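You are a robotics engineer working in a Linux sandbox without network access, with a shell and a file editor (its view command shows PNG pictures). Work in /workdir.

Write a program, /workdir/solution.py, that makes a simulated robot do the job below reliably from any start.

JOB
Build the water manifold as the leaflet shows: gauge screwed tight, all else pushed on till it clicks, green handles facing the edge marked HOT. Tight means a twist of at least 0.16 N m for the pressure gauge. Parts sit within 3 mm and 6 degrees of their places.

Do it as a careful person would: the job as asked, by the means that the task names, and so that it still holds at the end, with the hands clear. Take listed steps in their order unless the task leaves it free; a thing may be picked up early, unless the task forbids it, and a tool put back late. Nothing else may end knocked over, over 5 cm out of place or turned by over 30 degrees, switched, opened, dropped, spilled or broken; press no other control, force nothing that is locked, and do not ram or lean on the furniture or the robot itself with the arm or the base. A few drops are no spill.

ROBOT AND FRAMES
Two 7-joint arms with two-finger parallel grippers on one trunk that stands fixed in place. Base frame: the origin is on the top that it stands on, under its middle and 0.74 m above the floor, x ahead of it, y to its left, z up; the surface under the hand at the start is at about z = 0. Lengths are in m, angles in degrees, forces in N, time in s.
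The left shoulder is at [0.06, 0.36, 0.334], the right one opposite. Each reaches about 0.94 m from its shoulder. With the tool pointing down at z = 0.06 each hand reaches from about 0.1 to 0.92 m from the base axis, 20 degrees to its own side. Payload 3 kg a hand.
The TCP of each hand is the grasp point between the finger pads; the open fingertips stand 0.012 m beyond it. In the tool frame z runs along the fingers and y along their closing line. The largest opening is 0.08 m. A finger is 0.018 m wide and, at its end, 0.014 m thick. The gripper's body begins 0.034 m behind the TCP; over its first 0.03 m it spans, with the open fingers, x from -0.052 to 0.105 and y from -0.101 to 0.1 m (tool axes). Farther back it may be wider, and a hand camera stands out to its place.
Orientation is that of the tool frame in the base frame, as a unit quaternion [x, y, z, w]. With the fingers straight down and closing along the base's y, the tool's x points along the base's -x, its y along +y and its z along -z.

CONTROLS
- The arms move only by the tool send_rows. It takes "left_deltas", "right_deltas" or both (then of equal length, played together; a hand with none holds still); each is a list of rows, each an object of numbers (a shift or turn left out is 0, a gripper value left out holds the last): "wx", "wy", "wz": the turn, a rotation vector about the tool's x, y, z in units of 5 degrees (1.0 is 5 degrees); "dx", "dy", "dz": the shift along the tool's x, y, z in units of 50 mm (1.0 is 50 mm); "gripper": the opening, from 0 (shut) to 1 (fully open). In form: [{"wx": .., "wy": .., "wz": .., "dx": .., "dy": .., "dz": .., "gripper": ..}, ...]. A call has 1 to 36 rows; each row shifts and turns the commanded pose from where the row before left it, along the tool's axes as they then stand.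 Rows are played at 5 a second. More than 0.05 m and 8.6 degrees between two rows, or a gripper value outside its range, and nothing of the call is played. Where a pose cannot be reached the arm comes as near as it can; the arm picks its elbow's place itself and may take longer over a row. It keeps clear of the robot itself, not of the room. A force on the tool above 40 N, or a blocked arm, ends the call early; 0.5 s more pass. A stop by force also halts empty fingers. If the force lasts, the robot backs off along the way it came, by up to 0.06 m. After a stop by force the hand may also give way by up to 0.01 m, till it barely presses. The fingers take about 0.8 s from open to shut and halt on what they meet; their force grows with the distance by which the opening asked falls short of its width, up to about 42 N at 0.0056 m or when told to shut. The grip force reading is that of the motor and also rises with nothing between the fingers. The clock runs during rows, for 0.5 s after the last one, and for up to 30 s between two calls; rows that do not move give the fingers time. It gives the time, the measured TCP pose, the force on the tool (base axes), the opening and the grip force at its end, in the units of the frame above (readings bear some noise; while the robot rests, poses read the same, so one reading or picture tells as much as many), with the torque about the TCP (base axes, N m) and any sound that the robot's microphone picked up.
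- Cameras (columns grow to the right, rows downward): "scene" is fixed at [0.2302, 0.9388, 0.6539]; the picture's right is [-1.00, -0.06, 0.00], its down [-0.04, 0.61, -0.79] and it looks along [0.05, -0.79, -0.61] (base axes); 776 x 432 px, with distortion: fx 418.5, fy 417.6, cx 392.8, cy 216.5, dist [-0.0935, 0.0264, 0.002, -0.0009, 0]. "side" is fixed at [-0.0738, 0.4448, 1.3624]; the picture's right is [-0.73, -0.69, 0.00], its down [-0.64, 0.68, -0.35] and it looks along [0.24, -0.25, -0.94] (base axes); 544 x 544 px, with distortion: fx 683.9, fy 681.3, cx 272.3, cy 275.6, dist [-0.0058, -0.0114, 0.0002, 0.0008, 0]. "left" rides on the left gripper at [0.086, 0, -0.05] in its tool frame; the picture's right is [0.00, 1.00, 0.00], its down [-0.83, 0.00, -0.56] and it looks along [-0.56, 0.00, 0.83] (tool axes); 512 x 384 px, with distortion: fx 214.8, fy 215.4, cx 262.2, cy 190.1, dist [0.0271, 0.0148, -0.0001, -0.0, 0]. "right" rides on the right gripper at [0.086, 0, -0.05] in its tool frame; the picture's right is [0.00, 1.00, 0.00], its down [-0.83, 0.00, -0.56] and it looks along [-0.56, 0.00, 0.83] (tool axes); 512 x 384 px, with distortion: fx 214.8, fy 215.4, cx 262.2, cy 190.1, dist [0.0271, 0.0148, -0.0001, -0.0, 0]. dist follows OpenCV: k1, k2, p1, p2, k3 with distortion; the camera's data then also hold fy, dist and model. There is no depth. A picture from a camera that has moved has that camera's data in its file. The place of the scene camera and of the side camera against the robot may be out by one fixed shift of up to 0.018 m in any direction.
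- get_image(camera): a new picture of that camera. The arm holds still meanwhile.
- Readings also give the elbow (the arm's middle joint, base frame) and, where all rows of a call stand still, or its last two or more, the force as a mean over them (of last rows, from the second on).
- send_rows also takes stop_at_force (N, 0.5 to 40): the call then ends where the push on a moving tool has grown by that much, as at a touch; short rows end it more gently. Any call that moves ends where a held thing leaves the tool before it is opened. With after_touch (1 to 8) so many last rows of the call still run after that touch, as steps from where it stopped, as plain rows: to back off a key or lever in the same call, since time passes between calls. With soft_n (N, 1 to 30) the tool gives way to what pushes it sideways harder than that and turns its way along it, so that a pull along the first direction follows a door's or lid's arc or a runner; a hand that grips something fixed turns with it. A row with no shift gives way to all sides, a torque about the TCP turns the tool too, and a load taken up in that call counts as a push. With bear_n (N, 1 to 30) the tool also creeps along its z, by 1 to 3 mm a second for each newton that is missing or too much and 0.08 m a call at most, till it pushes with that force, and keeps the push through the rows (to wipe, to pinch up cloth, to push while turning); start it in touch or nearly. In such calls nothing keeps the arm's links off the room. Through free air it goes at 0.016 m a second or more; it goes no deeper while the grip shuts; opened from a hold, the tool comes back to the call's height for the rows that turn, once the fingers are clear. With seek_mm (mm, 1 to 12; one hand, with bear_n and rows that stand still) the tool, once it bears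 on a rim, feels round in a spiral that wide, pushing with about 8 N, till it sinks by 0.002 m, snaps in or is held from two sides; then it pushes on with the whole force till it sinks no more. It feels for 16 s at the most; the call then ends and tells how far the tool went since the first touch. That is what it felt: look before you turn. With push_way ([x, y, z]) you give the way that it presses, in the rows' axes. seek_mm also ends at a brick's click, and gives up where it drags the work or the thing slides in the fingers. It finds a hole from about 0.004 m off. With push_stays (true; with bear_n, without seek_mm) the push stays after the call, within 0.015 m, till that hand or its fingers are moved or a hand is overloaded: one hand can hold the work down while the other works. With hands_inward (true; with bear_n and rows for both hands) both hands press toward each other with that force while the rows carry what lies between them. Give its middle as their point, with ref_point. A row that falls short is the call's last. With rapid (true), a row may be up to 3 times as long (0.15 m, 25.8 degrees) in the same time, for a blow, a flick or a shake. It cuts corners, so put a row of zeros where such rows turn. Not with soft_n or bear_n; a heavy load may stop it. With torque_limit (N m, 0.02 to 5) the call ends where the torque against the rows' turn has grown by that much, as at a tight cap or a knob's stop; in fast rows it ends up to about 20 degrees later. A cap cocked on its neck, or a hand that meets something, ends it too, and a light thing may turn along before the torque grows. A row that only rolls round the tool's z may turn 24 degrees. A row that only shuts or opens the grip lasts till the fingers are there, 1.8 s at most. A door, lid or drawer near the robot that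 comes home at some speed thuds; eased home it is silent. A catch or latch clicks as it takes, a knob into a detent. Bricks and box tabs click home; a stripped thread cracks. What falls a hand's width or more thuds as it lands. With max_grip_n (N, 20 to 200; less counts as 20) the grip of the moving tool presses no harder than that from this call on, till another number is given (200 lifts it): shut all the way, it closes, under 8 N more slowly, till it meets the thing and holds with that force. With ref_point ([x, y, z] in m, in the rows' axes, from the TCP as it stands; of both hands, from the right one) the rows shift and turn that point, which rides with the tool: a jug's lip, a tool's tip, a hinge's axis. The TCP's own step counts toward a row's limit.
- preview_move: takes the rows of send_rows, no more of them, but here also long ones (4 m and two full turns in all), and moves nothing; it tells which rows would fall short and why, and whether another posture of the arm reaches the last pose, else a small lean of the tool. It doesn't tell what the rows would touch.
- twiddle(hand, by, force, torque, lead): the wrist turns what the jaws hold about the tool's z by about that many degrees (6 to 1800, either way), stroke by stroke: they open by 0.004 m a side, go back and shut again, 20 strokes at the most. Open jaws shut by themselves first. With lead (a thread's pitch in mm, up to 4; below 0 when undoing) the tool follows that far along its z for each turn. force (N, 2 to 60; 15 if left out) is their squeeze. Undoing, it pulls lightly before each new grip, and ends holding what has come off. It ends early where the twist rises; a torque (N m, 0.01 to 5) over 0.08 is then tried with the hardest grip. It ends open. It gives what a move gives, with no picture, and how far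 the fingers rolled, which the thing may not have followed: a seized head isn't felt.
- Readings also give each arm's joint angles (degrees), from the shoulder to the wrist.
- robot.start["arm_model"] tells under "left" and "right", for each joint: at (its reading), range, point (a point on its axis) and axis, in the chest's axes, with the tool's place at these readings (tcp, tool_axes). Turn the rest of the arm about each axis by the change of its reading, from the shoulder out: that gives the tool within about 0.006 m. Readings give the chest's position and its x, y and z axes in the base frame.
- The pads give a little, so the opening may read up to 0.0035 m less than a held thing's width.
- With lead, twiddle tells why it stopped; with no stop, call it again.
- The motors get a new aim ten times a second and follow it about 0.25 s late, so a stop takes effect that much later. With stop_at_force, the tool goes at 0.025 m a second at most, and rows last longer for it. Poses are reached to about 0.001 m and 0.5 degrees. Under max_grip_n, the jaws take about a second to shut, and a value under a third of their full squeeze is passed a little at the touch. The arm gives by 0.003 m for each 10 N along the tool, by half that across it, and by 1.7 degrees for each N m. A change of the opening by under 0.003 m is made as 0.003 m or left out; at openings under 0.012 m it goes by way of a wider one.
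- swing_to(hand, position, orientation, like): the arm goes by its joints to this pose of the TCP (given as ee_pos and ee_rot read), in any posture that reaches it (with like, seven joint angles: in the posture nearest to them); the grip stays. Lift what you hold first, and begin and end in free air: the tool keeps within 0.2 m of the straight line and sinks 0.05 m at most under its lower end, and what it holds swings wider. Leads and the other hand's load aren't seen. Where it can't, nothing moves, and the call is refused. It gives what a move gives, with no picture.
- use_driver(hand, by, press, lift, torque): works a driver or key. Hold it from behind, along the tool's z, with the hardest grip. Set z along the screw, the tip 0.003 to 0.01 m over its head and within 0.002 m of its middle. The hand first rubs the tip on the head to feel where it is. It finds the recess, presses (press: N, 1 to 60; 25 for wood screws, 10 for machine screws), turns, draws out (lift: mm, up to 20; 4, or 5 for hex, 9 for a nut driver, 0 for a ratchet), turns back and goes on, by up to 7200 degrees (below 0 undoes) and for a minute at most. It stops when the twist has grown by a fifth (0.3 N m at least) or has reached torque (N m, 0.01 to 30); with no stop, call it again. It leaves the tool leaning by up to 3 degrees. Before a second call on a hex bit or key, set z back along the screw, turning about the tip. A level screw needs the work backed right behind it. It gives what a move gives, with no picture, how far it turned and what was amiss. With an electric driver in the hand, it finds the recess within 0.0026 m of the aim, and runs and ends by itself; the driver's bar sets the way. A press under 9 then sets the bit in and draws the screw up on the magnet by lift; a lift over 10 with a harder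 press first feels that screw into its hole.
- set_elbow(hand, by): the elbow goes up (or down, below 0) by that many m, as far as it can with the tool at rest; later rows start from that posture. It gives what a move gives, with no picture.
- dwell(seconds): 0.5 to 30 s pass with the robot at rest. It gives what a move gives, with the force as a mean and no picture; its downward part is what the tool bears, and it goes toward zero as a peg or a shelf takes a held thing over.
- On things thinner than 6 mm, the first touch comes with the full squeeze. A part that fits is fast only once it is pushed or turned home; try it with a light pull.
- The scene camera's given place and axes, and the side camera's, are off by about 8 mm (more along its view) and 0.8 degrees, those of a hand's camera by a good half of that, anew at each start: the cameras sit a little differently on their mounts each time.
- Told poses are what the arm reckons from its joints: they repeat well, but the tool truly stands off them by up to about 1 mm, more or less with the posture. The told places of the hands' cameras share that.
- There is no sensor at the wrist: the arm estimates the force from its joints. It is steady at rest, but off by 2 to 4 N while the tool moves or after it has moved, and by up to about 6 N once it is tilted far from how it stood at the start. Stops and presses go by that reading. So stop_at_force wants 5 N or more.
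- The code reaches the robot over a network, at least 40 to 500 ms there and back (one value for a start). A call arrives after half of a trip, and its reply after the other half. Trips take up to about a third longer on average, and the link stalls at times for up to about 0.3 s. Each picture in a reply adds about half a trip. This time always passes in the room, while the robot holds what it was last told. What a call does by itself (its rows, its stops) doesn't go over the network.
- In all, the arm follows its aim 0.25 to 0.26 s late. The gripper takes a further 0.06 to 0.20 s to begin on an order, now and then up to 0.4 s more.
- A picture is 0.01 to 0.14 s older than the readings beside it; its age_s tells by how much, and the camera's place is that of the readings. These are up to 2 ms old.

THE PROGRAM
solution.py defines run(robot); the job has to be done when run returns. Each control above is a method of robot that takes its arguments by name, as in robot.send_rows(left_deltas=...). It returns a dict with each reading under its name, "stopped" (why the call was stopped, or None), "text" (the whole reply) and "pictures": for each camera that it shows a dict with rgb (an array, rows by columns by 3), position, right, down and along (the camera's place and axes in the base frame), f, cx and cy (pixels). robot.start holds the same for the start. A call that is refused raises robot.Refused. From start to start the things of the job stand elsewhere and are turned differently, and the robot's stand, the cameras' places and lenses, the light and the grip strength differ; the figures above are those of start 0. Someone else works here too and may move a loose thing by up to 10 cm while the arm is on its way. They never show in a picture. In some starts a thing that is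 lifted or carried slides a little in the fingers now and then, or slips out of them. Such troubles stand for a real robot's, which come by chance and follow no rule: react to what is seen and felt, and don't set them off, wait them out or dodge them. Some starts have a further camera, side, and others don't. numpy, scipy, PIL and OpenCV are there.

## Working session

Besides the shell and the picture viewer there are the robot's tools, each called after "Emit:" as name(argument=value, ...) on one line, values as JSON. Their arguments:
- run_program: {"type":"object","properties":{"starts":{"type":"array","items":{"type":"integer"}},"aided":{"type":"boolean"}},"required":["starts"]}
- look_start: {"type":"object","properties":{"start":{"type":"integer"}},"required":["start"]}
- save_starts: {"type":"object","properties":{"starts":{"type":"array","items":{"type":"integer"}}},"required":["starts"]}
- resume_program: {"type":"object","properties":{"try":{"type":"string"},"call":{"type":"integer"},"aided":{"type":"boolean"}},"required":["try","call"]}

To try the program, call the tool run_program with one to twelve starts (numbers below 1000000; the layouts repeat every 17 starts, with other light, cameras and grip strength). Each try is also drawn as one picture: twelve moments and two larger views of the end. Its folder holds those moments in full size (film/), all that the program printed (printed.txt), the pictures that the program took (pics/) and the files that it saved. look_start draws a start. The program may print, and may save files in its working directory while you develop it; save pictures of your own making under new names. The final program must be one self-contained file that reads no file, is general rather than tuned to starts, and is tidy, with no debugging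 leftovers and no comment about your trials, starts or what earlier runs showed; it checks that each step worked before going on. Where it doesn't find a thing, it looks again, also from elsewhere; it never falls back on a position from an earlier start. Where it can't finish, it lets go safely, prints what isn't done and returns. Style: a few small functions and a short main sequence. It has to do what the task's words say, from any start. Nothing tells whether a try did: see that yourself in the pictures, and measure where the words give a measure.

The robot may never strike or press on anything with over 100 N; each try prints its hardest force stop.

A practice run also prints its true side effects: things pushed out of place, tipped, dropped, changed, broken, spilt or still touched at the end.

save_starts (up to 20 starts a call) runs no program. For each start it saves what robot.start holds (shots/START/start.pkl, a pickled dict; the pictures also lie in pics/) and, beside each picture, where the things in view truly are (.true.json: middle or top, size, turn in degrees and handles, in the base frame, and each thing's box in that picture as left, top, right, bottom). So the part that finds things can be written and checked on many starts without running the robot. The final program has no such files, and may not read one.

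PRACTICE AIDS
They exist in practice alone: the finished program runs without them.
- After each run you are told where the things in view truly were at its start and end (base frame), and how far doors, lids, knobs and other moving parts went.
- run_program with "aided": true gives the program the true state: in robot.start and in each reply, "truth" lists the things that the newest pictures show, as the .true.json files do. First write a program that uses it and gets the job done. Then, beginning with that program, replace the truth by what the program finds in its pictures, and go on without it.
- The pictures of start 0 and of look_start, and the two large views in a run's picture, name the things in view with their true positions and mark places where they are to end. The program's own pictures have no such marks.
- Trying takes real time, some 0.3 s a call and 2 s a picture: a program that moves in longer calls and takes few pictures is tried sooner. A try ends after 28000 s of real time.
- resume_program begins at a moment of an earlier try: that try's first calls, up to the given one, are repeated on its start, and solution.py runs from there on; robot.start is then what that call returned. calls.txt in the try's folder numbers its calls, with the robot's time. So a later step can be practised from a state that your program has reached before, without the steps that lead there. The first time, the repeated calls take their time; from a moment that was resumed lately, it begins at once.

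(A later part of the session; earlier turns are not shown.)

```bash
cd /workdir && cat src/30_sight.py src/35_parts.py
```

```text
# ---------------------------------------------------------------- pictures

GREY, WHITE, DARK, COPPER, BRASS, GREEN, RED, BLUE, COLOURED = range(9)
FINGER_OUTLINE = [(.01, -.001, .013), (.01, .016, .013), (.011, -.001, -.01), (.011, .019, -.01),
                  (.013, .008, -.034), (.013, .032, -.034)]


def ramp(values, low, high):
    return np.clip((values - low) / (high - low), 0, 1)


def balanced(rgb):
    """The picture scaled so that its grey parts, mostly the table, read (1, 1, 1)."""
    rgb = rgb.astype(np.float32) + 1
    pixels = rgb[::4, ::4].reshape(-1, 3)
    white = np.ones(3)
    for width in (0.45, 0.3, 0.2, 0.1, 0.1):
        tint = pixels / white
        white = np.median(pixels[np.ptp(tint, axis=1) < width * tint.mean(1)], 0)
    return (rgb / white).astype(np.float32)


def colour_maps(rgb):
    """How well each pixel shows each of the colours, from 0 to 1."""
    hue, strength, light = cv2.split(cv2.cvtColor(cv2.GaussianBlur(rgb, (0, 0), 0.6), cv2.COLOR_RGB2HSV))

    def tone(middle, flat, zero, weak, strong):
        return ramp(np.abs((hue - middle + 180) % 360 - 180), zero, flat) * ramp(strength, weak, strong)

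    plain = ramp(strength, 0.45, 0.2)
    return np.stack([plain, plain * ramp(light, 1.15, 1.5), ramp(light, 1.0, 0.6) * ramp(strength, 0.6, 0.35),
                     tone(21, 4, 10, 0.35, 0.52), tone(40, 6, 12, 0.43, 0.53), tone(125, 35, 60, 0.1, 0.25),
                     tone(2, 8, 15, 0.3, 0.55), tone(222, 20, 35, 0.2, 0.45), 1 - plain], -1)


class Picture:
    """A picture of a hand camera, with the hand as it then stood."""

    def __init__(self, data, arm):
        self.arm, self.tool, self.opening = arm, arm.tool, arm.opening
        self.covers = Part(arm.load.kind, arm.tool @ arm.load.frame).solids() if arm.load else []
        self.told = pose(data["position"], np.transpose([data["right"], data["down"], data["along"]]))
        self.focal = np.array([data["f"], data.get("fy", data["f"])])
        self.middle = np.array([data["cx"], data["cy"]])
        self.lens = np.array(data.get("dist", [0.0] * 5), float)
        self.rgb = balanced(data["rgb"])
        self.colours = colour_maps(self.rgb)
        self.shades = cv2.GaussianBlur(np.log(self.rgb + 0.15), (0, 0), 0.7)

    @property
    def camera(self):
        error = self.arm.mount_error
        return self.told @ pose(error[:3], Rot.from_rotvec(error[3:]).as_matrix())

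    def of_load(self):
        """The same picture in the tool's frame, with the load as a thing to look at."""
        picture = copy.copy(self)
        picture.told, picture.tool, picture.covers = inverse(self.tool) @ self.told, np.eye(4), []
        return picture

    def without(self, solids):
        """The same picture with these solids covered up."""
        picture = copy.copy(self)
        picture.covers = self.covers + solids
        return picture

    def project(self, points):
        camera = self.camera
        local = (points - camera[:3, 3]) @ camera[:3, :3]
        flat = local[..., :2] / np.maximum(local[..., 2:], 1e-4)
        square = np.minimum(dot(flat, flat), 4)
        k1, k2, p1, p2, k3 = self.lens
        skew = 2 * flat * (flat @ [[p2], [p1]]) + square * [p2, p1]
        return (flat * (1 + square * (k1 + square * (k2 + square * k3))) + skew) * self.focal + self.middle

    def rays(self, pixels):
        flat = cv2.undistortPoints(((pixels - self.middle) / self.focal)[:, None], np.eye(3), self.lens)[:, 0]
        return unit(np.c_[flat, np.ones(len(flat))] @ self.camera[:3, :3].T)

    def open_view(self):
        """1 for the pixels that neither the hand nor anything that is covered up hides, else 0."""
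        mask = np.ones(self.rgb.shape[:2], np.float32)
        mask[:2] = mask[-2:] = mask[:, :2] = mask[:, -2:] = 0
        finger = np.array([(x * wide, self.opening / 2 + y, z) for x in (-1, 1) for wide, y, z in FINGER_OUTLINE])
        blocks = [placed(self.tool, finger[corners] * [1, side, 1]) for side in (-1, 1)
                  for corners in ([0, 1, 2, 3, 6, 7, 8, 9], [2, 3, 4, 5, 8, 9, 10, 11])]
        for block in blocks + [solid.corners() for solid in self.covers]:
            if (placed(inverse(self.told), block)[:, 2] < 0.01).any():
                continue
            pixels = np.clip(self.project(block), -2000, 2000)
            cv2.fillConvexPoly(mask, cv2.convexHull(pixels.astype(np.int32)), 0)
        mask[int(self.project(placed(self.tool, [0.02, 0, -0.03]))[1]):] = 0
        return mask

    def shows(self, point, radius, slant):
        """Whether the point lies in open view, with this much round it, at most so many degrees off straight below."""
        return (angle_between(self.camera[:3, 3] - point, UP) < slant
                and self.sample(self.open_view(), grid(level(point), radius, radius / 2)).min() == 1)

    def sample(self, image, points):
        """The image's values where a grid of points (rows, columns, 3) falls."""
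        pixels = self.project(points).astype(np.float32)
        return cv2.remap(image, pixels[..., 0], pixels[..., 1], cv2.INTER_LINEAR)


def grid(frame, half, spacing):
    """Points spread over the frame's x-y plane."""
    x, y = (np.arange(-round(h / spacing), round(h / spacing) + 1) * spacing for h in np.broadcast_to(half, 2))
    return frame[:3, 3] + x[:, None, None] * frame[:3, 0] + y[:, None] * frame[:3, 1]


def mean_view(pictures, image_of, points):
    """An image of each picture, laid on the grid of points and averaged over the pictures that see them."""
    seen = [p.sample(p.open_view(), points) for p in pictures]
    total = sum(p.sample(image_of(p), points) * s for p, s in zip(pictures, seen))
    return total / np.maximum(sum(seen), 1)


def peak(values, points):
    return points[np.unravel_index(values.argmax(), values.shape)], values.max()


# ---------------------------------------------------------------- the board

# The board's frame lies under its middle; its -x points to the edge marked HOT. Ports count from 1.
BAR_X = {"hot": -0.048, "cold": 0.048}
PORT_TOP, CLAMP_Y = 0.079, 0.116
WORK_AREA = (np.array([0.36, 0.15, 0.0]), (0.34, 0.55))  # middle and half sides
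TABLE_AREA = (np.array([0.36, 0.15, 0.0]), (0.45, 0.65))


def port(bar, number):
    return np.array([BAR_X[bar], 0.058 * (3.5 - number), PORT_TOP])


SPIGOTS = np.array([port(bar, n) for bar in BAR_X for n in range(1, 7) if (bar, n) != ("cold", 6)])


def find_board(pictures):
    """The board's rough frame: two copper bars, with red clamps on the hot one and blue on the cold one."""
    spacing = 0.003
    points = grid(level(WORK_AREA[0] + 0.048 * UP), WORK_AREA[1], spacing)
    marks = {COPPER: [(x, y, weight) for x, weight in ((-.048, 1), (.048, 1), (0, -1), (-.09, -.5), (.09, -.5))
                      for y in np.linspace(-.17, .17, 18)] + [(x, y, -2) for x in (-.048, .048) for y in (-.2, .2)],
             RED: [(BAR_X["hot"], y, 8) for y in (-CLAMP_Y, CLAMP_Y)],
             BLUE: [(BAR_X["cold"], y, 8) for y in (-CLAMP_Y, CLAMP_Y)]}
    maps = {c: np.pad(ndimage.gaussian_filter(mean_view(pictures, lambda p: p.colours[..., c], points), 1), 80) for c in marks}
    found = []
    for yaw in range(-180, 180, 2):
        score = 0
        for colour, spots in marks.items():
            offsets = np.round(np.array(spots)[:, :2] @ turn(UP, yaw)[:2, :2].T / spacing).astype(int) + 80
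            for (i, j), spot in zip(offsets, spots):
                score = score + spot[2] * maps[colour][i:i + points.shape[0], j:j + points.shape[1]]
        centre, best = peak(score, points)
        found.append((best, yaw, centre * FLAT))
    best, yaw, centre = max(found, key=lambda f: f[0])
    if best < 25:
        raise Trouble("the board is not in sight")
    return pose(centre, turn(UP, yaw))


def spigot_response(picture, points, spacing):
    """How well each point of a grid is the middle of a spigot's dark end."""
    radius, blur = 0.0064, max(0.0005, spacing)
    away = norm(grid(np.eye(4), radius + 3 * blur, spacing), axis=-1) - radius
    ring = away * np.exp(-0.5 * (away / blur) ** 2)
    ring = np.where(ring > 0, ring / ring[ring > 0].sum(), -ring / ring[ring < 0].sum())
    return cv2.filter2D(picture.sample(picture.rgb @ np.float32([1, 0, -0.7]), points), -1, ring)


def spigots_seen(picture, board, slack):
    """(spigot, pixel) for each spigot in the picture, searched as one pattern first and then one by one."""
    spots = [(spigot, at) for spigot, at in zip(SPIGOTS, placed(board, SPIGOTS)) if picture.shows(at, 0.008, 55)]
    if not spots:
        return []
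    offsets = grid(np.eye(4), slack + 0.009, 0.001)
    together = sum(ndimage.maximum_filter(spigot_response(picture, at + offsets, 0.001), 5) for _, at in spots)
    shift = peak(ndimage.gaussian_filter(together, 1)[9:-9, 9:-9], offsets[9:-9, 9:-9])[0]
    seen = []
    for spigot, at in spots:
        points = grid(level(at + shift), 0.013, 0.0002)
        middle, response = peak(spigot_response(picture, points, 0.0002)[42:-42, 42:-42], points[42:-42, 42:-42])
        if response > 0.1:
            seen.append((spigot, picture.project(middle)))
    return seen


def calibrate(arm, pictures, board, yaw_doubt=1.0):
    """Fits how the arm's camera sits on its mount, and the board's frame, to the spigots in the pictures."""
    def frame(values):
        arm.mount_error = values[:6]
        return board @ pose([*values[6:8], 0], turn(UP, np.degrees(values[8])))

    def misses(values, sights, stray):
        trial = frame(values)
        pixels = np.concatenate([(p.project(placed(trial, spigots)) - seen).ravel() for p, spigots, seen in sights])
        return np.r_[stray * np.arctan(pixels / stray), values[:6] / 0.01, values[8] / yaw_doubt]

    values = np.r_[arm.mount_error, 0, 0, 0]
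    for slack in (0.024, 0.012, 0.002):
        sights = [(p, spigots_seen(p, frame(values), slack)) for p in pictures]
        sights = [(p, *map(np.array, zip(*seen))) for p, seen in sights if len(seen) >= 3]
        if not sights:
            raise Trouble("the %s camera does not see the spigots" % arm.hand)
        fit = least_squares(misses, values, args=(sights, slack * 400), x_scale=1e-3)
        values = fit.x
    if len(fit.fun) < 40 or np.median(np.abs(fit.fun)) > 0.6:
        raise Trouble("the %s camera's pictures do not fit the board" % arm.hand)
    return frame(values)


# ---------------------------------------------------------------- the leaflet's stand

LEAFLET_WIDTH, LEAFLET_HEIGHT, LEAFLET_LEAN = 0.42, 0.31, 30


def crossings(a, b):
    """Points in space where the rays of like features in two pictures meet."""
    sift = cv2.SIFT_create(contrastThreshold=0.02)
    (spots_a, marks_a), (spots_b, marks_b) = (
        sift.detectAndCompute(np.clip(p.rgb.mean(2) * 128, 0, 255).astype(np.uint8), p.open_view().astype(np.uint8))
        for p in (a, b))
    pairs = cv2.BFMatcher(crossCheck=True).match(marks_a, marks_b)
    rays_a = a.rays(np.array([spots_a[pair.queryIdx].pt for pair in pairs]))
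    rays_b = b.rays(np.array([spots_b[pair.trainIdx].pt for pair in pairs]))
    across, baseline = np.cross(rays_a, rays_b), b.camera[:3, 3] - a.camera[:3, 3]
    points = a.camera[:3, 3] + rays_a * dot(np.cross(baseline, rays_b), across) / dot(across, across)
    return points[np.abs(unit(across) @ baseline) < 0.005]


def find_leaflet(row, pictures):
    """The leaning leaflet and the stand behind it, as a box: its plane from a row of pictures, its ends from all."""
    points = np.vstack([crossings(a, b) for a, b in zip(row, row[1:])])
    points = points[(points[:, 2] > 0) & (points[:, 2] < 0.28)]
    planes = []
    for yaw in np.arange(-90, 90, 0.25):
        axes = turn(UP, yaw) @ turn([0, 1, 0], LEAFLET_LEAN)
        alike = np.exp(-(np.subtract.outer(points @ axes[:, 0], points @ axes[:, 0]) / 0.003) ** 2)
        planes.append((alike.sum(1).max(), points[alike[alike.sum(1).argmax()] > 0.3], axes))
    _, printed, axes = max(planes, key=lambda plane: plane[0])
    if len(printed) < 30:
        raise Trouble("the leaflet is not in sight")
    foot = np.median(printed @ axes, 0) @ axes.T
    foot -= axes[:, 2] * foot[2] / axes[2, 2]
    shifts, half = np.linspace(-0.4, 0.4, 401), round(LEAFLET_WIDTH / 0.004)
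    sheet = mean_view(pictures, lambda p: p.shades[..., 1], grid(pose(foot + 0.06 * axes[:, 2], axes[:, [2, 1, 0]]), (0.07, 0.4), 0.002))
    lower_edge = ramp(np.abs(ndimage.gaussian_filter(sheet, 1, order=(2, 0))[:18]).max(0), 0.01, 0.03)
    sides = ramp(np.median(np.abs(ndimage.gaussian_filter(sheet, 1.5, order=(0, 1))[12:]), 0), 0, 0.02)
    covered = (np.abs(np.subtract.outer(shifts, (printed - foot) @ axes[:, 1])) < LEAFLET_WIDTH / 2).mean(1)
    fits = ndimage.uniform_filter1d(lower_edge, 2 * half) + covered + 0.1 * np.roll(sides, half) * np.roll(sides, -half)
    foot += axes[:, 1] * shifts[fits.argmax()]
    return Box(foot + axes @ [0.06, 0, LEAFLET_HEIGHT / 2], axes, (0.064, LEAFLET_WIDTH / 2 + 0.008, LEAFLET_HEIGHT / 2))


# ---------------------------------------------------------------- the parts

@dataclass(eq=False)
class Kind:
    """A kind of part. Its frame lies at its foot, with z along it and x toward the handle, if it has one."""
    name: str
    outline: list  # from the foot's middle to the top's: (radius, height, colour of the surface that ends there)
    body: tuple  # where it is widest and is held: (radius, from height, to height, colour)
    grip_at: float
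    tilts: tuple = (0, 90, 180)  # in which it can rest
    stands_at: float = 0.0
    handle: Box = None

    def __post_init__(self):
        self.radius, self.length = max(r for r, _, _ in self.outline), self.outline[-1][1]
        self.rims, self.flanks = [], []
        ends = [np.array([r, 0.0, z]) for r, z, _ in [(0, 0, None)] + self.outline]
        faces = [(unit(b - a), np.cross([0, 1, 0], unit(b - a)), colour)
                 for a, b, (_, _, colour) in zip(ends, ends[1:], self.outline)]
        for k, (way, normal, colour) in enumerate(faces):
            if colour is None:
                continue
            for end, inward, j in ((ends[k], way, k - 1), (ends[k + 1], -way, k + 1)):
                if end[0]:
                    beyond = faces[j][1] * (faces[j][2] == colour)
                    for spin in np.linspace(0, 360, 8 + int(end[0] / 0.0012), endpoint=False):
                        self.rims.append(np.r_[(np.array([end, [0, 1, 0], inward, normal, beyond]) @ turn(UP, spin).T).ravel(), colour])
            count = int((ends[k + 1] - ends[k])[2] / 0.005)
            self.flanks += [(*(ends[k] + t * (ends[k + 1] - ends[k]))[::2], colour) for t in (np.arange(count) + 0.5) / count]
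        radius, low, high, _ = self.body
        self.core = np.array([(0, 0, z, min(z, self.length - z, next(r for r, top, _ in self.outline if top >= z)))
                              for z in np.linspace(0.005, self.length - 0.005, 8)])
        self.balls = list(self.core) + [(*(radius - 0.005) * turn(UP, spin)[:2, 0], z, 0.005)
                                        for z in (low + 0.005, high - 0.005) for spin in range(0, 360, 45)]
        if self.handle:
            self.balls += [(*(self.handle.centre + z * UP), 0.006) for z in (-0.01, 0, 0.01)]
            for normal, beyond in ((a, b) for a in SIX_WAYS for b in SIX_WAYS if a @ b == 0):
                along = np.cross(normal, beyond)
                for t in np.linspace(-0.7, 0.7, 6) if along[2] else [0]:
                    point = self.handle.centre + (normal + beyond + t * along) * self.handle.half
                    self.rims.append(np.r_[point, along, -beyond, normal, beyond, GREEN])
        self.rims, self.flanks, self.balls = map(np.array, (self.rims, self.flanks, self.balls))

    def at_rest(self, tilt, yaw, height):
        """Its frame where it rests at a tilt, with the point at this height of its axis over the origin."""
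        axes = turn(UP, yaw) @ turn([0, 1, 0], tilt)
        lowest = min(z * axes[2, 2] - r * np.sin(np.radians(tilt)) for r, z, _ in self.outline)
        return pose(-height * axes[:, 2] * FLAT - lowest * UP, axes)

    def edges(self, eyes):
        """For each eye (n, 3) in the part's frame, its edges: points, inward steps, colours, and which are seen."""
        rims = np.broadcast_to(self.rims, (len(eyes),) + self.rims.shape)
        point, along, inward, normal, beyond = (rims[..., k:k + 3] for k in range(0, 15, 3))
        sight = unit(eyes[:, None] - point)
        seen = (dot(normal, sight) > 0.1) & (dot(beyond, sight) <= 0)
        across = np.cross(along, sight)
        across *= np.sign(dot(across, inward)) / (norm(across, axis=-1, keepdims=True) + 1e-9)

        radius, height, colour = np.tile(self.flanks, (2, 1)).T[..., None]
        side = np.repeat([1, -1], len(self.flanks))[:, None]
        away = norm(eyes[:, None, :2], axis=-1, keepdims=True) + 1e-9
        toward, ratio = eyes[:, None] * FLAT / away, np.minimum(radius / away, 1)
        out = ratio * toward + side * np.sqrt(1 - ratio ** 2) * np.cross(UP, toward)
        point = np.concatenate([point, radius * out + height * UP], 1)
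        seen = np.concatenate([seen, ratio < 0.5], 1)[..., 0] & ~self.hides(point, eyes[:, None] - point)
        return point, np.concatenate([across, -out], 1), np.r_[self.rims[:, 15], colour[:, 0]].astype(int), seen

    def hides(self, points, ways):
        radius, low, high, _ = self.body
        limits = np.sort((np.array([low + 0.001, high - 0.001]) - points[..., 2:]) / (ways[..., 2:] + 1e-9), -1)
        first, last = np.maximum(limits[..., :1], 0), limits[..., 1:]
        nearest = np.clip(-dot(points[..., :2], ways[..., :2]) / dot(ways[..., :2], ways[..., :2]), first, last)
        return (first < last)[..., 0] & (norm((points + nearest * ways)[..., :2], axis=-1) < radius - 0.0015)


COLLAR = [(.008, 0, None), (.012, 0, GREY), (.013, .0035, GREY)]
GAUGE = Kind("gauge", [(.006, 0, BRASS), (.006, .0265, BRASS), (.025, .0265, DARK), (.025, .0464, DARK),
                       (.023, .0464, None), (0, .0464, GREY)], (.025, .0265, .0464, WHITE), 0.038,
             tilts=(0, 54, 90, 180), stands_at=0.008)
STOP = Kind("end stop", COLLAR + [(.013, .026, BRASS), (.0095, .03, BRASS), (0, .03, BRASS)], (.013, 0, .026, BRASS), 0.02)
VALVE = Kind("valve", COLLAR + [(.013, .0565, BRASS), (.012, .06, GREY), (.008, .06, GREY), (0, .06, COLOURED)],
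             (.013, 0, .06, BRASS), 0.048, handle=Box(np.array([.022, 0, .031]), np.eye(3), np.array([.0025, .004, .015])))
ARRESTOR = Kind("arrestor", COLLAR + [(.013, .023, BRASS), (.011, .025, BRASS), (.011, .096, COPPER),
                                      (.006, .106, COPPER), (0, .106, COPPER)], (.011, 0, .096, COPPER), 0.087, (0, 91))
BLUE_STUB, RED_STUB = (
    Kind(name, [(.0064, 0, DARK), (.008, 0, colour), (.008, .1, colour), (.0064, .1, colour), (0, .1, DARK)],
         (.008, 0, .1, colour), 0.085, (0, 90)) for name, colour in (("blue stub", BLUE), ("red stub", RED)))
KINDS = (GAUGE, VALVE, ARRESTOR, BLUE_STUB, RED_STUB, STOP)


@dataclass(eq=False)
class Part:
    kind: Kind
    frame: np.ndarray

    @property
    def foot(self):
        return self.frame[:3, 3]

    @property
    def middle(self):
        return placed(self.frame, np.mean(self.kind.body[1:3]) * UP)

    @property
    def tilt(self):
        return angle_between(self.frame[:3, 2], UP)

    def solids(self):
        (radius, low, _, _), handle, axes = self.kind.body, self.kind.handle, self.frame[:3, :3]
        solids = [Rod(placed(self.frame, low * UP), axes[:, 2], radius, self.kind.length - low)]
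        solids += [Rod(self.foot, axes[:, 2], self.kind.outline[0][0], low)] if low else []
        return solids + ([Box(placed(self.frame, handle.centre), axes, handle.half)] if handle else [])

    def balls(self):
        return carried(self.kind.balls, self.frame[None])[0]


def likeness(kind, frames, pictures, blur=0.0, lenient=0.0):
    """How well the pictures show the kind's edges at each of the frames (n, 4, 4), from 0 to 1."""
    total, weight = np.zeros(len(frames)), np.zeros(len(frames))
    for picture in pictures:
        view = picture.open_view()
        middles = frames[:, :3, 3] + frames[:, :3, 2] * kind.length * 0.7
        inside = np.flatnonzero(picture.sample(view, middles[None])[0] > 0.5)
        if not len(inside):
            continue
        axes, feet = frames[inside, :3, :3], frames[inside, None, :3, 3]
        eyes = ((picture.camera[:3, 3] - feet) @ axes)[:, 0]
        point, inward, colour, seen = kind.edges(eyes)
        pixel = norm(eyes[:, None] - point, axis=-1, keepdims=True) / picture.focal[0]
        inner, outer = (picture.project((point + s * inward * np.maximum(1.3 * pixel, blur)) @ axes.swapaxes(1, 2) + feet)
                        .astype(np.float32) for s in (1, -1))
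        seen &= (cv2.remap(view, inner, None, cv2.INTER_NEAREST) * cv2.remap(view, outer, None, cv2.INTER_NEAREST)) > 0
        (shade, member), (shade_out, member_out) = (
            (cv2.remap(picture.shades, at, None, cv2.INTER_LINEAR),
             cv2.remap(picture.colours, at, None, cv2.INTER_LINEAR)[:, np.arange(len(colour)), colour]) for at in (inner, outer))
        contrast = norm(shade - shade_out, axis=-1)
        fits = (lenient + (1 - lenient) * member * (1 - 0.5 * member_out)) * contrast / (contrast + 0.25)
        total[inside] += (fits * seen / pixel[..., 0]).sum(1)
        weight[inside] += ((seen + 0.03) / pixel[..., 0]).sum(1)
    return total / np.maximum(weight, 1e-9)


def refine(kind, frame, pictures, pivot, spread, rounds=7, lenient=0.0):
    """The frame that fits best near the given one, and its likeness.

    It may shift (m) along and turn (degrees) about the axes of the pivot frame, by about the six values of spread.
    """
    rng = np.random.default_rng(0)
    middle, width = np.zeros(6), np.array(spread, float)
    count = 40 * np.count_nonzero(spread)
    for blur in np.geomspace(max(spread[:3]) / 2, 0.0003, rounds):
        trials = middle + width * rng.normal(size=(count, 6))
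        trials[0] = middle
        best = trials[np.argsort(-likeness(kind, varied(frame, pivot, trials), pictures, blur, lenient))[:count // 8]]
        middle, width = best.mean(0), 0.35 * width + 0.7 * best.std(0)
    found = varied(frame, pivot, middle[None])
    return found[0], likeness(kind, found, pictures)[0]


def varied(frame, pivot, changes):
    moves = np.tile(np.eye(4), (len(changes), 1, 1))
    moves[:, :3, 3], moves[:, :3, :3] = changes[:, :3], Rot.from_rotvec(changes[:, 3:], degrees=True).as_matrix()
    return pivot @ moves @ inverse(pivot) @ frame


def turned_to_handle(kind, frame, pictures):
    """The frame, spun about its z till its x points to the handle."""
    if not kind.handle:
        return frame
    frames = varied(frame, frame, np.outer(np.arange(0, 360, 4), [0, 0, 0, 0, 0, 1]))
    spots = kind.handle.centre + np.outer(np.linspace(-0.012, 0.012, 7), UP)
    green = 0
    for picture in pictures:
        eyes = ((picture.camera[:3, 3] - frame[:3, 3]) @ frames[:, :3, :3])[:, None]
        shown = picture.sample(picture.colours[..., GREEN], spots @ frames[:, :3, :3].swapaxes(1, 2) + frame[:3, 3])
        green = green + ((shown - 0.1) * ~kind.hides(spots, eyes - spots)).sum(1)
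    return frames[ndimage.gaussian_filter1d(green, 1.5, mode="wrap").argmax()]


def likely_frames(kind, tilt, pictures, points):
    """Frames of the kind resting at a tilt on each point of a grid that has its colour."""
    height = kind.length * (0.3 if tilt else 0.8)
    colour = int(min(kind.flanks, key=lambda flank: abs(flank[1] - height))[2]) if tilt else kind.body[3]
    rests = np.array([kind.at_rest(tilt, yaw, height) for yaw in (range(0, 360, 20) if tilt % 180 else [0])])
    rests[:, 2, 3] += 0 if tilt else kind.stands_at
    shown = mean_view(pictures, lambda p: cv2.dilate(p.colours[..., colour], np.ones((5, 5))),
                      points + placed(rests[0], height * UP))
    frames = np.tile(rests, (np.count_nonzero(shown > 0.4), 1, 1))
    frames[:, :3, 3] += np.repeat(points[shown > 0.4], len(rests), 0)
    return frames


def fitted_to(kind, frame, pictures):
    """The part that fits best near a rough frame, and its likeness. One that stands on end stays on end."""
    above = [picture for picture in pictures if picture.shows(Part(kind, frame).middle, 0.02, 30)]
    part = Part(kind, turned_to_handle(kind, frame, above if above and frame[2, 2] > 0.9 else pictures))
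    spin = 5 * bool(kind.handle)
    if abs(part.frame[2, 2]) > 0.999:
        part.frame, score = refine(kind, part.frame, pictures, part.frame, [.002, .002, 0, 0, 0, spin], 5)
    else:
        part.frame, score = refine(kind, part.frame, pictures, pose(part.middle, part.frame[:3, :3]),
                                   [.002, .002, .003, 7, 7, spin], 9)
    return part, score


def parts_seen(kind, frames, pictures, count):
    """(part, likeness) for the frames that look most like the kind and differ from each other, best first."""
    scores = np.concatenate([[]] + [likeness(kind, frames[k:k + 500], pictures, 0.002) for k in range(0, len(frames), 500)])
    found = []
    while len(found) < count and scores.max(initial=0) > 0.1:
        frame = frames[scores.argmax()]
        found.append(fitted_to(kind, frame, pictures))
        scores[(norm(frames[:, :3, 3] - frame[:3, 3], axis=1) < 1.6 * kind.radius) & (frames[:, :3, 2] @ frame[:3, 2] > 0.85)] = 0
    return sorted(found, key=lambda pair: -pair[1])
```

```bash
cd /workdir && cat src/40_arm.py src/50_bench.py
```

```text
# ---------------------------------------------------------------- moving an arm

PARKED = {"left": np.array([0.0, -35, -50, 135, -30, 70, -35]), "right": np.array([0.0, -25, 0, 130, 0, 75, 0])}
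OPEN = 0.08
GENTLE = 12  # N: moves near things end at this force
SIGHT_LINE = unit(np.array([-0.4, 0.0, 0.92]))  # in tool axes: the middle of what the fingers leave free to see
LOW_AIR = Box(np.zeros(3), np.eye(3), (3, 3, 0.05))  # not travelled through, as things get moved about in it


class Arm:
    def __init__(self, robot, hand, bench):
        self.robot, self.hand, self.bench = robot, hand, bench
        self.mount_error = np.zeros(6)
        self.board = None  # the board's frame, as this arm measures it
        self.load = None  # the part in the fingers, with its frame in the tool's
        self.refused = np.zeros((0, 7))  # postures that the robot would not go through
        self.read(robot.start)
        self.lens_at = placed(inverse(self.tool), robot.start["pictures"][hand]["position"])

    @property
    def other(self):
        return self.bench.arms[HANDS[self.hand == "right"]]

    def read(self, reply):
        self.reply = reply
        self.tool = pose(reply[self.hand + "_ee_pos"], Rot.from_quat(reply[self.hand + "_ee_rot"]).as_matrix())
        self.aim = self.tool  # the commanded frame, from which rows count
        self.joints = np.array(reply[self.hand + "_joint angles"], float)
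        self.opening = reply[self.hand + "_width"]
        self.force = np.array(reply[self.hand + "_force"], float)
        if self.load and (self.opening < 0.006 or "left the tool" in str(reply["stopped"])):
            kind, self.load = self.load.kind, None
            self.bench.lost_at = self.tool[:3, 3] * FLAT
            raise Trouble("the %s slipped out of the %s hand" % (kind.name, self.hand))
        return reply

    def tool_balls(self):
        balls = hand_balls(self.opening)
        return np.vstack([balls, self.load.balls()]) if self.load else balls

    def clearance(self, joints, tool_balls, solids, other_joints):
        """Free room round the arm in each posture, beyond what the robot itself keeps free."""
        balls = arm_balls(self.hand, joints, tool_balls)
        far = balls[:, 20:len(LINK_BALLS) + len(PALM_BALLS) + 2 * len(FINGER_BALLS)]
        other = arm_balls(self.other.hand, other_joints, hand_balls(OPEN))[0, 1:]
        from_refused = np.abs(joints[:, None] - self.refused).max(2).min(1, initial=360)
        return np.min([room_gap(balls[:, 10:], solids), ball_gap(far, FEET) - FOOT_ROOM,
                       ball_gap(far[:, 3:], balls[:, :11]) - SELF_ROOM, ball_gap(balls[:, 5:], other) - ARM_ROOM,
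                       0.002 * (from_refused - 3)], 0)

    def posture_for(self, frames, tool_balls, solids, room=0.002, near=None):
        """The best posture at the first tool frame from which the arm can follow all of them, and its cost."""
        track = np.stack([postures(self.hand, f[:3, 3], f[:3, :3]) for f in frames], 1)
        margin = joint_margin(track).min(1)
        usable = (margin > 3) & (np.abs(np.diff(track, axis=1)).max((1, 2), initial=0) < 25)
        track, margin = track[usable], margin[usable]
        first = track[:, 0]
        cost = 0.15 * np.maximum(15 - margin, 0) + np.abs(first) @ [.004, 0, .008, 0, .008, 0, .004]
        cost += 0.02 * np.maximum(15 - first[:, 5], 0)
        if near is not None:
            cost += 0.003 * np.abs(first - near).sum(1)
        for k in np.argsort(cost)[:24:3]:
            if self.clearance(track[k], tool_balls, solids, PARKED[self.other.hand]).min() > room:
                return first[k], cost[k]
        return None, np.inf

    def raised(self, joints, height):
        """The nearest posture with the tool straight above where it is in this one."""
        frame = link_frames(self.hand, joints)[0, 7]
        choice = postures(self.hand, frame[:3, 3] * FLAT + height * UP, frame[:3, :3])
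        away = np.where(joint_margin(choice) > 3, np.abs(choice - joints).sum(1), np.inf)
        return choice[away.argmin()] if away.min() < np.inf and height > frame[2, 3] else joints

    def route(self, goal):
        """Postures that lead to the goal by straight, free joint moves, as low and direct as may be."""
        solids, balls = self.bench.solids() + [LOW_AIR], self.tool_balls()
        ends = np.array([self.joints, goal])
        at_ends = np.minimum(self.clearance(ends, balls, solids, self.other.joints), 0.02)

        def free(a, b):
            steps = np.linspace(a, b, int(np.abs(b - a).max() / 2) + 2)
            away = np.abs(steps[:, None] - ends).max(2)
            need = np.minimum(0.02, (at_ends - 0.002 + 0.001 * np.maximum(away - 2, 0)).min(1))
            return all((self.clearance(steps[k::4], balls, solids, self.other.joints) >= need[k::4]).all()
                       for k in range(min(4, len(steps))))

        top = link_frames(self.hand, ends)[:, 7, 2, 3].max()
        for path in itertools.chain([ends], ([ends[0], *(self.raised(end, top + extra) for end in ends), ends[1]]
                                             for extra in (0, 0.03, 0.06, 0.1, 0.15))):
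            if all(map(free, path, path[1:])):
                return shortened(path, free)
        return shortened(tree_path(ends, free, np.random.default_rng(int(self.reply["time_s"] * 10))), free)

    def swing(self, joints, halvings=2):
        """One straight joint move, made in halves where the robot refuses it. False if it refuses those too."""
        frame = link_frames(self.hand, joints)[0, 7]
        try:
            self.read(self.robot.swing_to(hand=self.hand, position=frame[:3, 3].tolist(), like=joints.tolist(),
                                          orientation=Rot.from_matrix(frame[:3, :3]).as_quat().tolist()))
        except self.robot.Refused:
            note("REF", self.hand, self.joints.round().tolist(), joints.round().tolist())
            if not halvings:
                self.refused = np.vstack([self.refused, joints])
            return halvings and self.swing((self.joints + joints) / 2, halvings - 1) and self.swing(joints, halvings - 1)
        note_off(self, joints)
        if self.reply["stopped"]:
            raise Trouble("the %s arm was stopped on its way" % self.hand)
        self.aim = frame
        return True

    def travel(self, goal):
        """Goes to a posture, with the other arm out of the way; a load is carried in short, slow moves."""
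        if np.abs(goal - self.joints).max() < 0.5:
            return
        if np.abs(self.other.joints - PARKED[self.other.hand]).max() > 10 and goal is not PARKED[self.hand]:
            self.other.travel(PARKED[self.other.hand])
        for _ in range(4):
            path, stops = self.route(goal), []
            for a, b in zip(path, path[1:]):
                way = norm(np.diff(link_frames(self.hand, np.linspace(a, b, 9))[:, 7, :3, 3], axis=0), axis=1).sum()
                count = max(np.abs(b - a).max() / 70, way / 0.08 if self.load else 0)
                stops += list(np.linspace(a, b, int(count) + 2)[1:])
            if all(map(self.swing, stops)):
                return
        raise Trouble("the robot refuses the %s arm's way" % self.hand)

    def send(self, rows, **options):
        return self.read(self.robot.send_rows(**{self.hand + "_deltas": rows}, **options))

    def line(self, frame, step=0.03, **options):
        """Leads the tool straight to the frame, in rows of at most this length."""
        axes, way = self.aim[:3, :3], frame[:3, 3] - self.aim[:3, 3]
        spin = Rot.from_matrix(axes.T @ frame[:3, :3]).as_rotvec(degrees=True)
        count = int(min(30, np.ceil(max(norm(way) / step, norm(spin) / 7, 1))))
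        rows = []
        for _ in range(count):
            values = np.r_[axes.T @ way / count / 0.05, spin / count / 5]
            rows.append(dict(zip(("dx", "dy", "dz", "wx", "wy", "wz"), values.tolist())))
            axes = axes @ Rot.from_rotvec(spin / count, degrees=True).as_matrix()
        if not self.send(rows, **options)["stopped"]:
            self.aim = frame
        return self.reply

    def ease_to(self, frame):
        if self.line(frame, stop_at_force=GENTLE)["stopped"] or norm(self.tool[:3, 3] - frame[:3, 3]) > 0.004:
            raise Trouble("the %s hand met something" % self.hand)

    def rise(self, height):
        self.line(shifted(self.aim, height * UP), stop_at_force=2 * GENTLE)

    def set_opening(self, opening):
        aim = self.aim
        self.send([{"gripper": float(np.clip(opening / OPEN, 0, 1))}])
        self.aim = aim

    def look(self):
        return Picture(self.robot.get_image(camera=self.hand)["pictures"][self.hand], self)

    def look_at(self, point, distance, attitudes):
        """A list of one picture of the point, in the first attitude (yaw, lean) that the arm can take, or of none."""
        for yaw, lean in attitudes:
            axes = attitude(yaw * MIRROR[self.hand], lean)
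            frame = pose(point - axes @ (self.lens_at + distance * SIGHT_LINE), axes)
            joints, cost = self.posture_for([frame], self.tool_balls(), self.bench.solids(), room=0.015)
            if cost < 2.6:
                self.travel(joints)
                return [self.look()]
        return []


def tree_path(ends, free, rng):
    """A free path between two postures, found by growing a tree from each toward the other."""
    trees = [[ends[0]]], [[ends[1]]]
    for attempt in range(2000):
        side = attempt % 2
        aim = ends[0] + rng.uniform(-0.2, 1.2) * (ends[1] - ends[0]) + rng.normal(0, rng.uniform(10, 50), 7)
        aim = np.clip(aim, JOINT_RANGE[:, 0] + 4, JOINT_RANGE[:, 1] - 4)
        branch = min(trees[side], key=lambda b: norm(b[-1] - aim))
        node = branch[-1] + (aim - branch[-1]) * min(1, 45 / norm(aim - branch[-1]))
        if free(branch[-1], node):
            trees[side].append(branch + [node])
            facing = min(trees[1 - side], key=lambda b: norm(b[-1] - node))
            if free(node, facing[-1]):
                note("TREE", attempt)
                return (branch + [node] + facing[::-1])[::1 - 2 * side]
    raise Trouble("there is no free way for the arm")


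def shortened(path, free):
    short, k = [path[0]], 0
    while k < len(path) - 1:
        k = next(j for j in range(len(path) - 1, k, -1) if j == k + 1 or free(path[k], path[j]))
        short.append(path[k])
    return short


# ---------------------------------------------------------------- the bench

@dataclass(eq=False)
class Place:
    """Where a part belongs: on which port, at what height its foot meets it, and how much deeper it is home."""
    kind: Kind
    bar: str
    number: int
    mouth: float = PORT_TOP
    depth: float = 0.019
    part: Part = None  # what has been put on
    fast: bool = False  # it has clicked, or is tight
    tries: int = 0
    done: bool = False

    def __str__(self):
        return "%s on %s port %d" % (self.kind.name, self.bar, self.number)

    def frame(self, board):
        return board @ level(port(self.bar, self.number) * FLAT + (self.mouth - self.depth) * UP, 180)


def leaflet_steps():
    valves = {"cold": (2, 3, 4), "hot": (2, 4, 5)}
    return [[Place(GAUGE, "cold", 6, depth=0.01)],
            [Place(STOP, "cold", 5), Place(STOP, "hot", 3), Place(STOP, "hot", 6)],
            *([Place(VALVE, bar, n) for n in valves[bar]] for bar in ("cold", "hot")),
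            [Place(ARRESTOR, "cold", 1), Place(ARRESTOR, "hot", 1)],
            *([Place(kind, bar, n, mouth=0.12) for n in valves[bar]]
              for kind, bar in ((BLUE_STUB, "cold"), (RED_STUB, "hot")))]


FROM_ABOVE = [(0, 30), (0, 15), (30, 30), (-30, 30), (90, 30), (0, 0), (-90, 30), (180, 15)]
FROM_THREE_SIDES = [[(yaw + more, lean) for lean in (0, 15) for more in (0, 30, -30, 60, -60)] for yaw in (0, 110, -110)]
SURE, LIKELY, ABSENT = 0.26, 0.17, 0.12  # likenesses


class Bench:
    """What is known of the things on the table."""

    def __init__(self, robot):
        self.arms = {hand: Arm(robot, hand, self) for hand in HANDS}
        self.steps = leaflet_steps()
        self.places = [place for places in self.steps for place in places]
        self.fixtures, self.racks, self.holes, self.loose = [], [], [], []
        self.upset = False
        self.lost_at = None  # where a part was last known to be
        self.unseen = [Box(np.array([0.62, 0.15, 0.0]), np.eye(3), (0.32, 0.45, 0.27)),
                       Box(np.array([0.4, 0.15, 0.0]), np.eye(3), (0.27, 0.5, 0.11))]

    @property
    def board(self):
        return self.arms["right"].board

    @property
    def parts(self):
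        return self.loose + [place.part for place in self.places if place.part]

    def things(self, but=None):
        """The solids that stand on the table, racks aside."""
        return TRUNK + PEDESTALS + self.fixtures + [solid for part in self.parts if part is not but for solid in part.solids()]

    def solids(self, but=None):
        return [TABLE] + WORKSPACE_SIDES + self.unseen + self.racks + self.things(but)

    def missing(self, kind):
        known = self.parts + [arm.load for arm in self.arms.values() if arm.load]
        return sum(place.kind is kind for place in self.places) - sum(part.kind is kind for part in known)

    def in_the_open(self, points, but=None):
        """Which points of the table, near the board, leave a hand room to work."""
        x, y, _ = np.moveaxis(placed(inverse(self.board), points), -1, 0)
        return ((np.abs(x - 0.015) < 0.185) & (np.abs(y) < 0.42) & (room_over(points, PEDESTALS) > 0.16)
                & (room_over(points, TRUNK) > 0.1) & (room_over(points, self.racks + self.things(but), (0.01, 0.1, 0.2)) > 0.045))

    def survey(self):
        """Finds the leaflet and the board from high above, then the cameras' mounts and the parts from closer by."""
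        right = self.arms["right"]
        high = [p for y in (-0.05, 0.1, 0.25) for p in right.look_at(np.array([0.36, y, 0]), 0.41, [(0, 15), (0, 25)])]
        board = calibrate(right, high, find_board(high))
        self.unseen[0] = find_leaflet(high, high)
        pictures = []
        for arm in self.arms.values():
            near = placed(board, [0, 0, PORT_TOP]) - [0, 0.05 * MIRROR[arm.hand], 0]
            views = [p for distance, attitudes in (
                (0.2, [(0, 30), (0, 15)]), (0.17, [(90, 30), (90, 15), (60, 15)]), (0.2, [(170, 15), (150, 0)]),
                (0.17, [(-60, 15), (-60, 0), (-40, 15)])) for p in arm.look_at(near, distance, attitudes)]
            arm.board = board = calibrate(arm, views + high, board) if arm is right else calibrate(arm, views, board, 0.002)
            pictures += views + self.look_round(arm)
        self.fixtures = board_solids(self.board) + [find_leaflet(high, high + pictures)]
        for kind in KINDS:
            frames = likely_frames(kind, 0, pictures, grid(level(WORK_AREA[0]), WORK_AREA[1], 0.003))
            found = parts_seen(kind, self.possible(kind, frames), pictures, 9)
            self.loose += [part for part, score in found[:self.missing(kind)] if score > SURE]
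        self.holes = [Part(part.kind, part.frame) for part in self.loose if part.kind not in (VALVE, STOP)]
        self.racks = [Box(hole.foot * FLAT, self.board[:3, :3], (0.028, 0.028, 0.02)) for hole in self.holes]
        self.unseen = []
        for part in self.loose:
            if part.kind.handle and not any(picture.shows(part.middle, 0.02, 30) for picture in pictures):
                pictures += self.views_of(part.middle, 0.2, [FROM_ABOVE])
                part.frame = fitted_to(part.kind, part.frame, pictures)[0].frame

    def look_round(self, arm):
        """Pictures of the table round the board's end on the arm's side."""
        side = -MIRROR[arm.hand] * np.sign(arm.board[1, 1])
        aims = placed(arm.board, [(0.085, 0.28 * side, 0.05), (-0.115, 0.28 * side, 0.05), (-0.015, 0.37 * side, 0.05)])
        return [p for aim in aims for p in arm.look_at(aim, 0.23, FROM_ABOVE)]

    def views_of(self, point, distance, sides):
        """Pictures of a point from each side that can be reached, by the arm that is at work or else the nearer."""
        views = []
        for arm in sorted(self.arms.values(), key=lambda a: norm(a.tool[:3, 3] - point) + norm(FOOT[a.hand] - point) / 2):
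            if len(views) < min(2, len(sides)) and not arm.other.load:
                views += [p for side in sides for p in arm.look_at(point, distance, side) or arm.look_at(point, distance + 0.08, side)]
        return views

    def possible(self, kind, frames):
        """Those of the frames at which a part would not stick in something else."""
        return frames[room_gap(carried(kind.core, frames), self.things()) > -0.005]

    def find(self, kind, pictures, middle, half):
        """(part, likeness) of what looks like the kind in an area, however it rests on the table, board or racks."""
        board, *bars, leaflet = self.fixtures
        unknown = [p.without(bars + [leaflet] + [solid for part in self.parts for solid in part.solids()]) for p in pictures]
        points = grid(level(middle * FLAT), half, 0.003)
        frames = [likely_frames(kind, tilt, unknown, points) for tilt in kind.tilts]
        for height, tilt in itertools.product((0.005, 0.019, 0.04, 0.06), {*kind.tilts, 65, 80, 100, 115}):
            raised = likely_frames(kind, tilt, unknown, points + height * UP)
            frames.append(raised[np.abs(room_gap(carried(kind.core, raised), self.racks + [board] + bars)) < 0.004])
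        frames = self.possible(kind, np.vstack(frames))
        note("frames", kind.name, len(frames))
        frames = frames[np.random.default_rng(0).permutation(len(frames))[:20000]]
        return [(part, score) for part, score in parts_seen(kind, frames, pictures, 6)
                if len(self.possible(kind, part.frame[None]))]

    def forget(self, part):
        self.loose = [other for other in self.loose if other is not part]
        for place in self.places:
            if place.part is part:
                place.part = None

    def lose(self, part):
        self.forget(part)
        self.lost_at = part.middle * FLAT
        raise Trouble("a %s is not where it was" % part.kind.name)

    def gone(self, part, pictures):
        """Whether the pictures show the part's place without the part."""
        top, others = placed(part.frame, 0.9 * part.kind.length * UP), self.things(but=part)
        clear = [p for p in pictures if p.shows(top, 0.02, 45) and p.shows(part.middle, 0.02, 45)
                 and room_over(np.linspace(part.middle, p.camera[:3, 3], 30), others, [0]).min() > 0.005]
        return bool(clear) and likeness(part.kind, part.frame[None], clear, 0.0015)[0] < ABSENT

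    def overviews(self):
        """Sets of pictures of one stretch of the table after another, first of where something was lost."""
        if self.lost_at is not None:
            yield self.views_of(self.lost_at, 0.24, FROM_THREE_SIDES)
        for arm in sorted(self.arms.values(), key=lambda a: norm(a.tool[:3, 3] - self.board[:3, 3])):
            yield self.look_round(arm)
        for x, y in ((0, -.1), (0, .1), (-.2, 0), (.25, -.35), (0, -.55), (-.25, -.35), (.25, .35), (0, .5), (-.25, .38), (.4, 0)):
            yield self.views_of(placed(self.board, [x, y, 0]), 0.3, FROM_THREE_SIDES)

    def search(self):
        """Finds every part that is missing, taking a close look at each thing that may be one."""
        for pictures in self.overviews():
            self.loose = [part for part in self.loose if not self.gone(part, pictures)]
            for kind in KINDS:
                while self.missing(kind) and self.confirm(self.find(kind, pictures, *TABLE_AREA)):
                    pass
            if not any(map(self.missing, KINDS)):
                self.lost_at = None
                return
        raise Trouble("a %s is nowhere to be seen" % next(filter(self.missing, KINDS)).name)

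    def confirm(self, candidates):
        """Looks closely at the likeliest candidate, and notes the part there if there is one."""
        for rough, score in candidates[:1]:
            note("rough", rough.kind.name, score, rough.middle, rough.tilt)
            views = self.views_of(rough.middle, 0.15, FROM_THREE_SIDES) if score > LIKELY else []
            found = self.find(rough.kind, views, rough.middle, 0.05) if views else []
            note_found(found)
            if found and found[0][1] > SURE - 0.04:
                self.loose.append(found[0][0])
                return True
        return False


def board_solids(board):
    solids = [Box(board[:3, 3], board[:3, :3], (0.11, 0.2, 0.018))]
    for bar, x in BAR_X.items():
        solids.append(Box(placed(board, [x, 0, 0.037]), board[:3, :3], (0.016, 0.18, 0.02)))
        solids += [Rod(placed(board, port(bar, n) * FLAT), UP, 0.0095, PORT_TOP) for n in range(1, 7)]
    return solids
```

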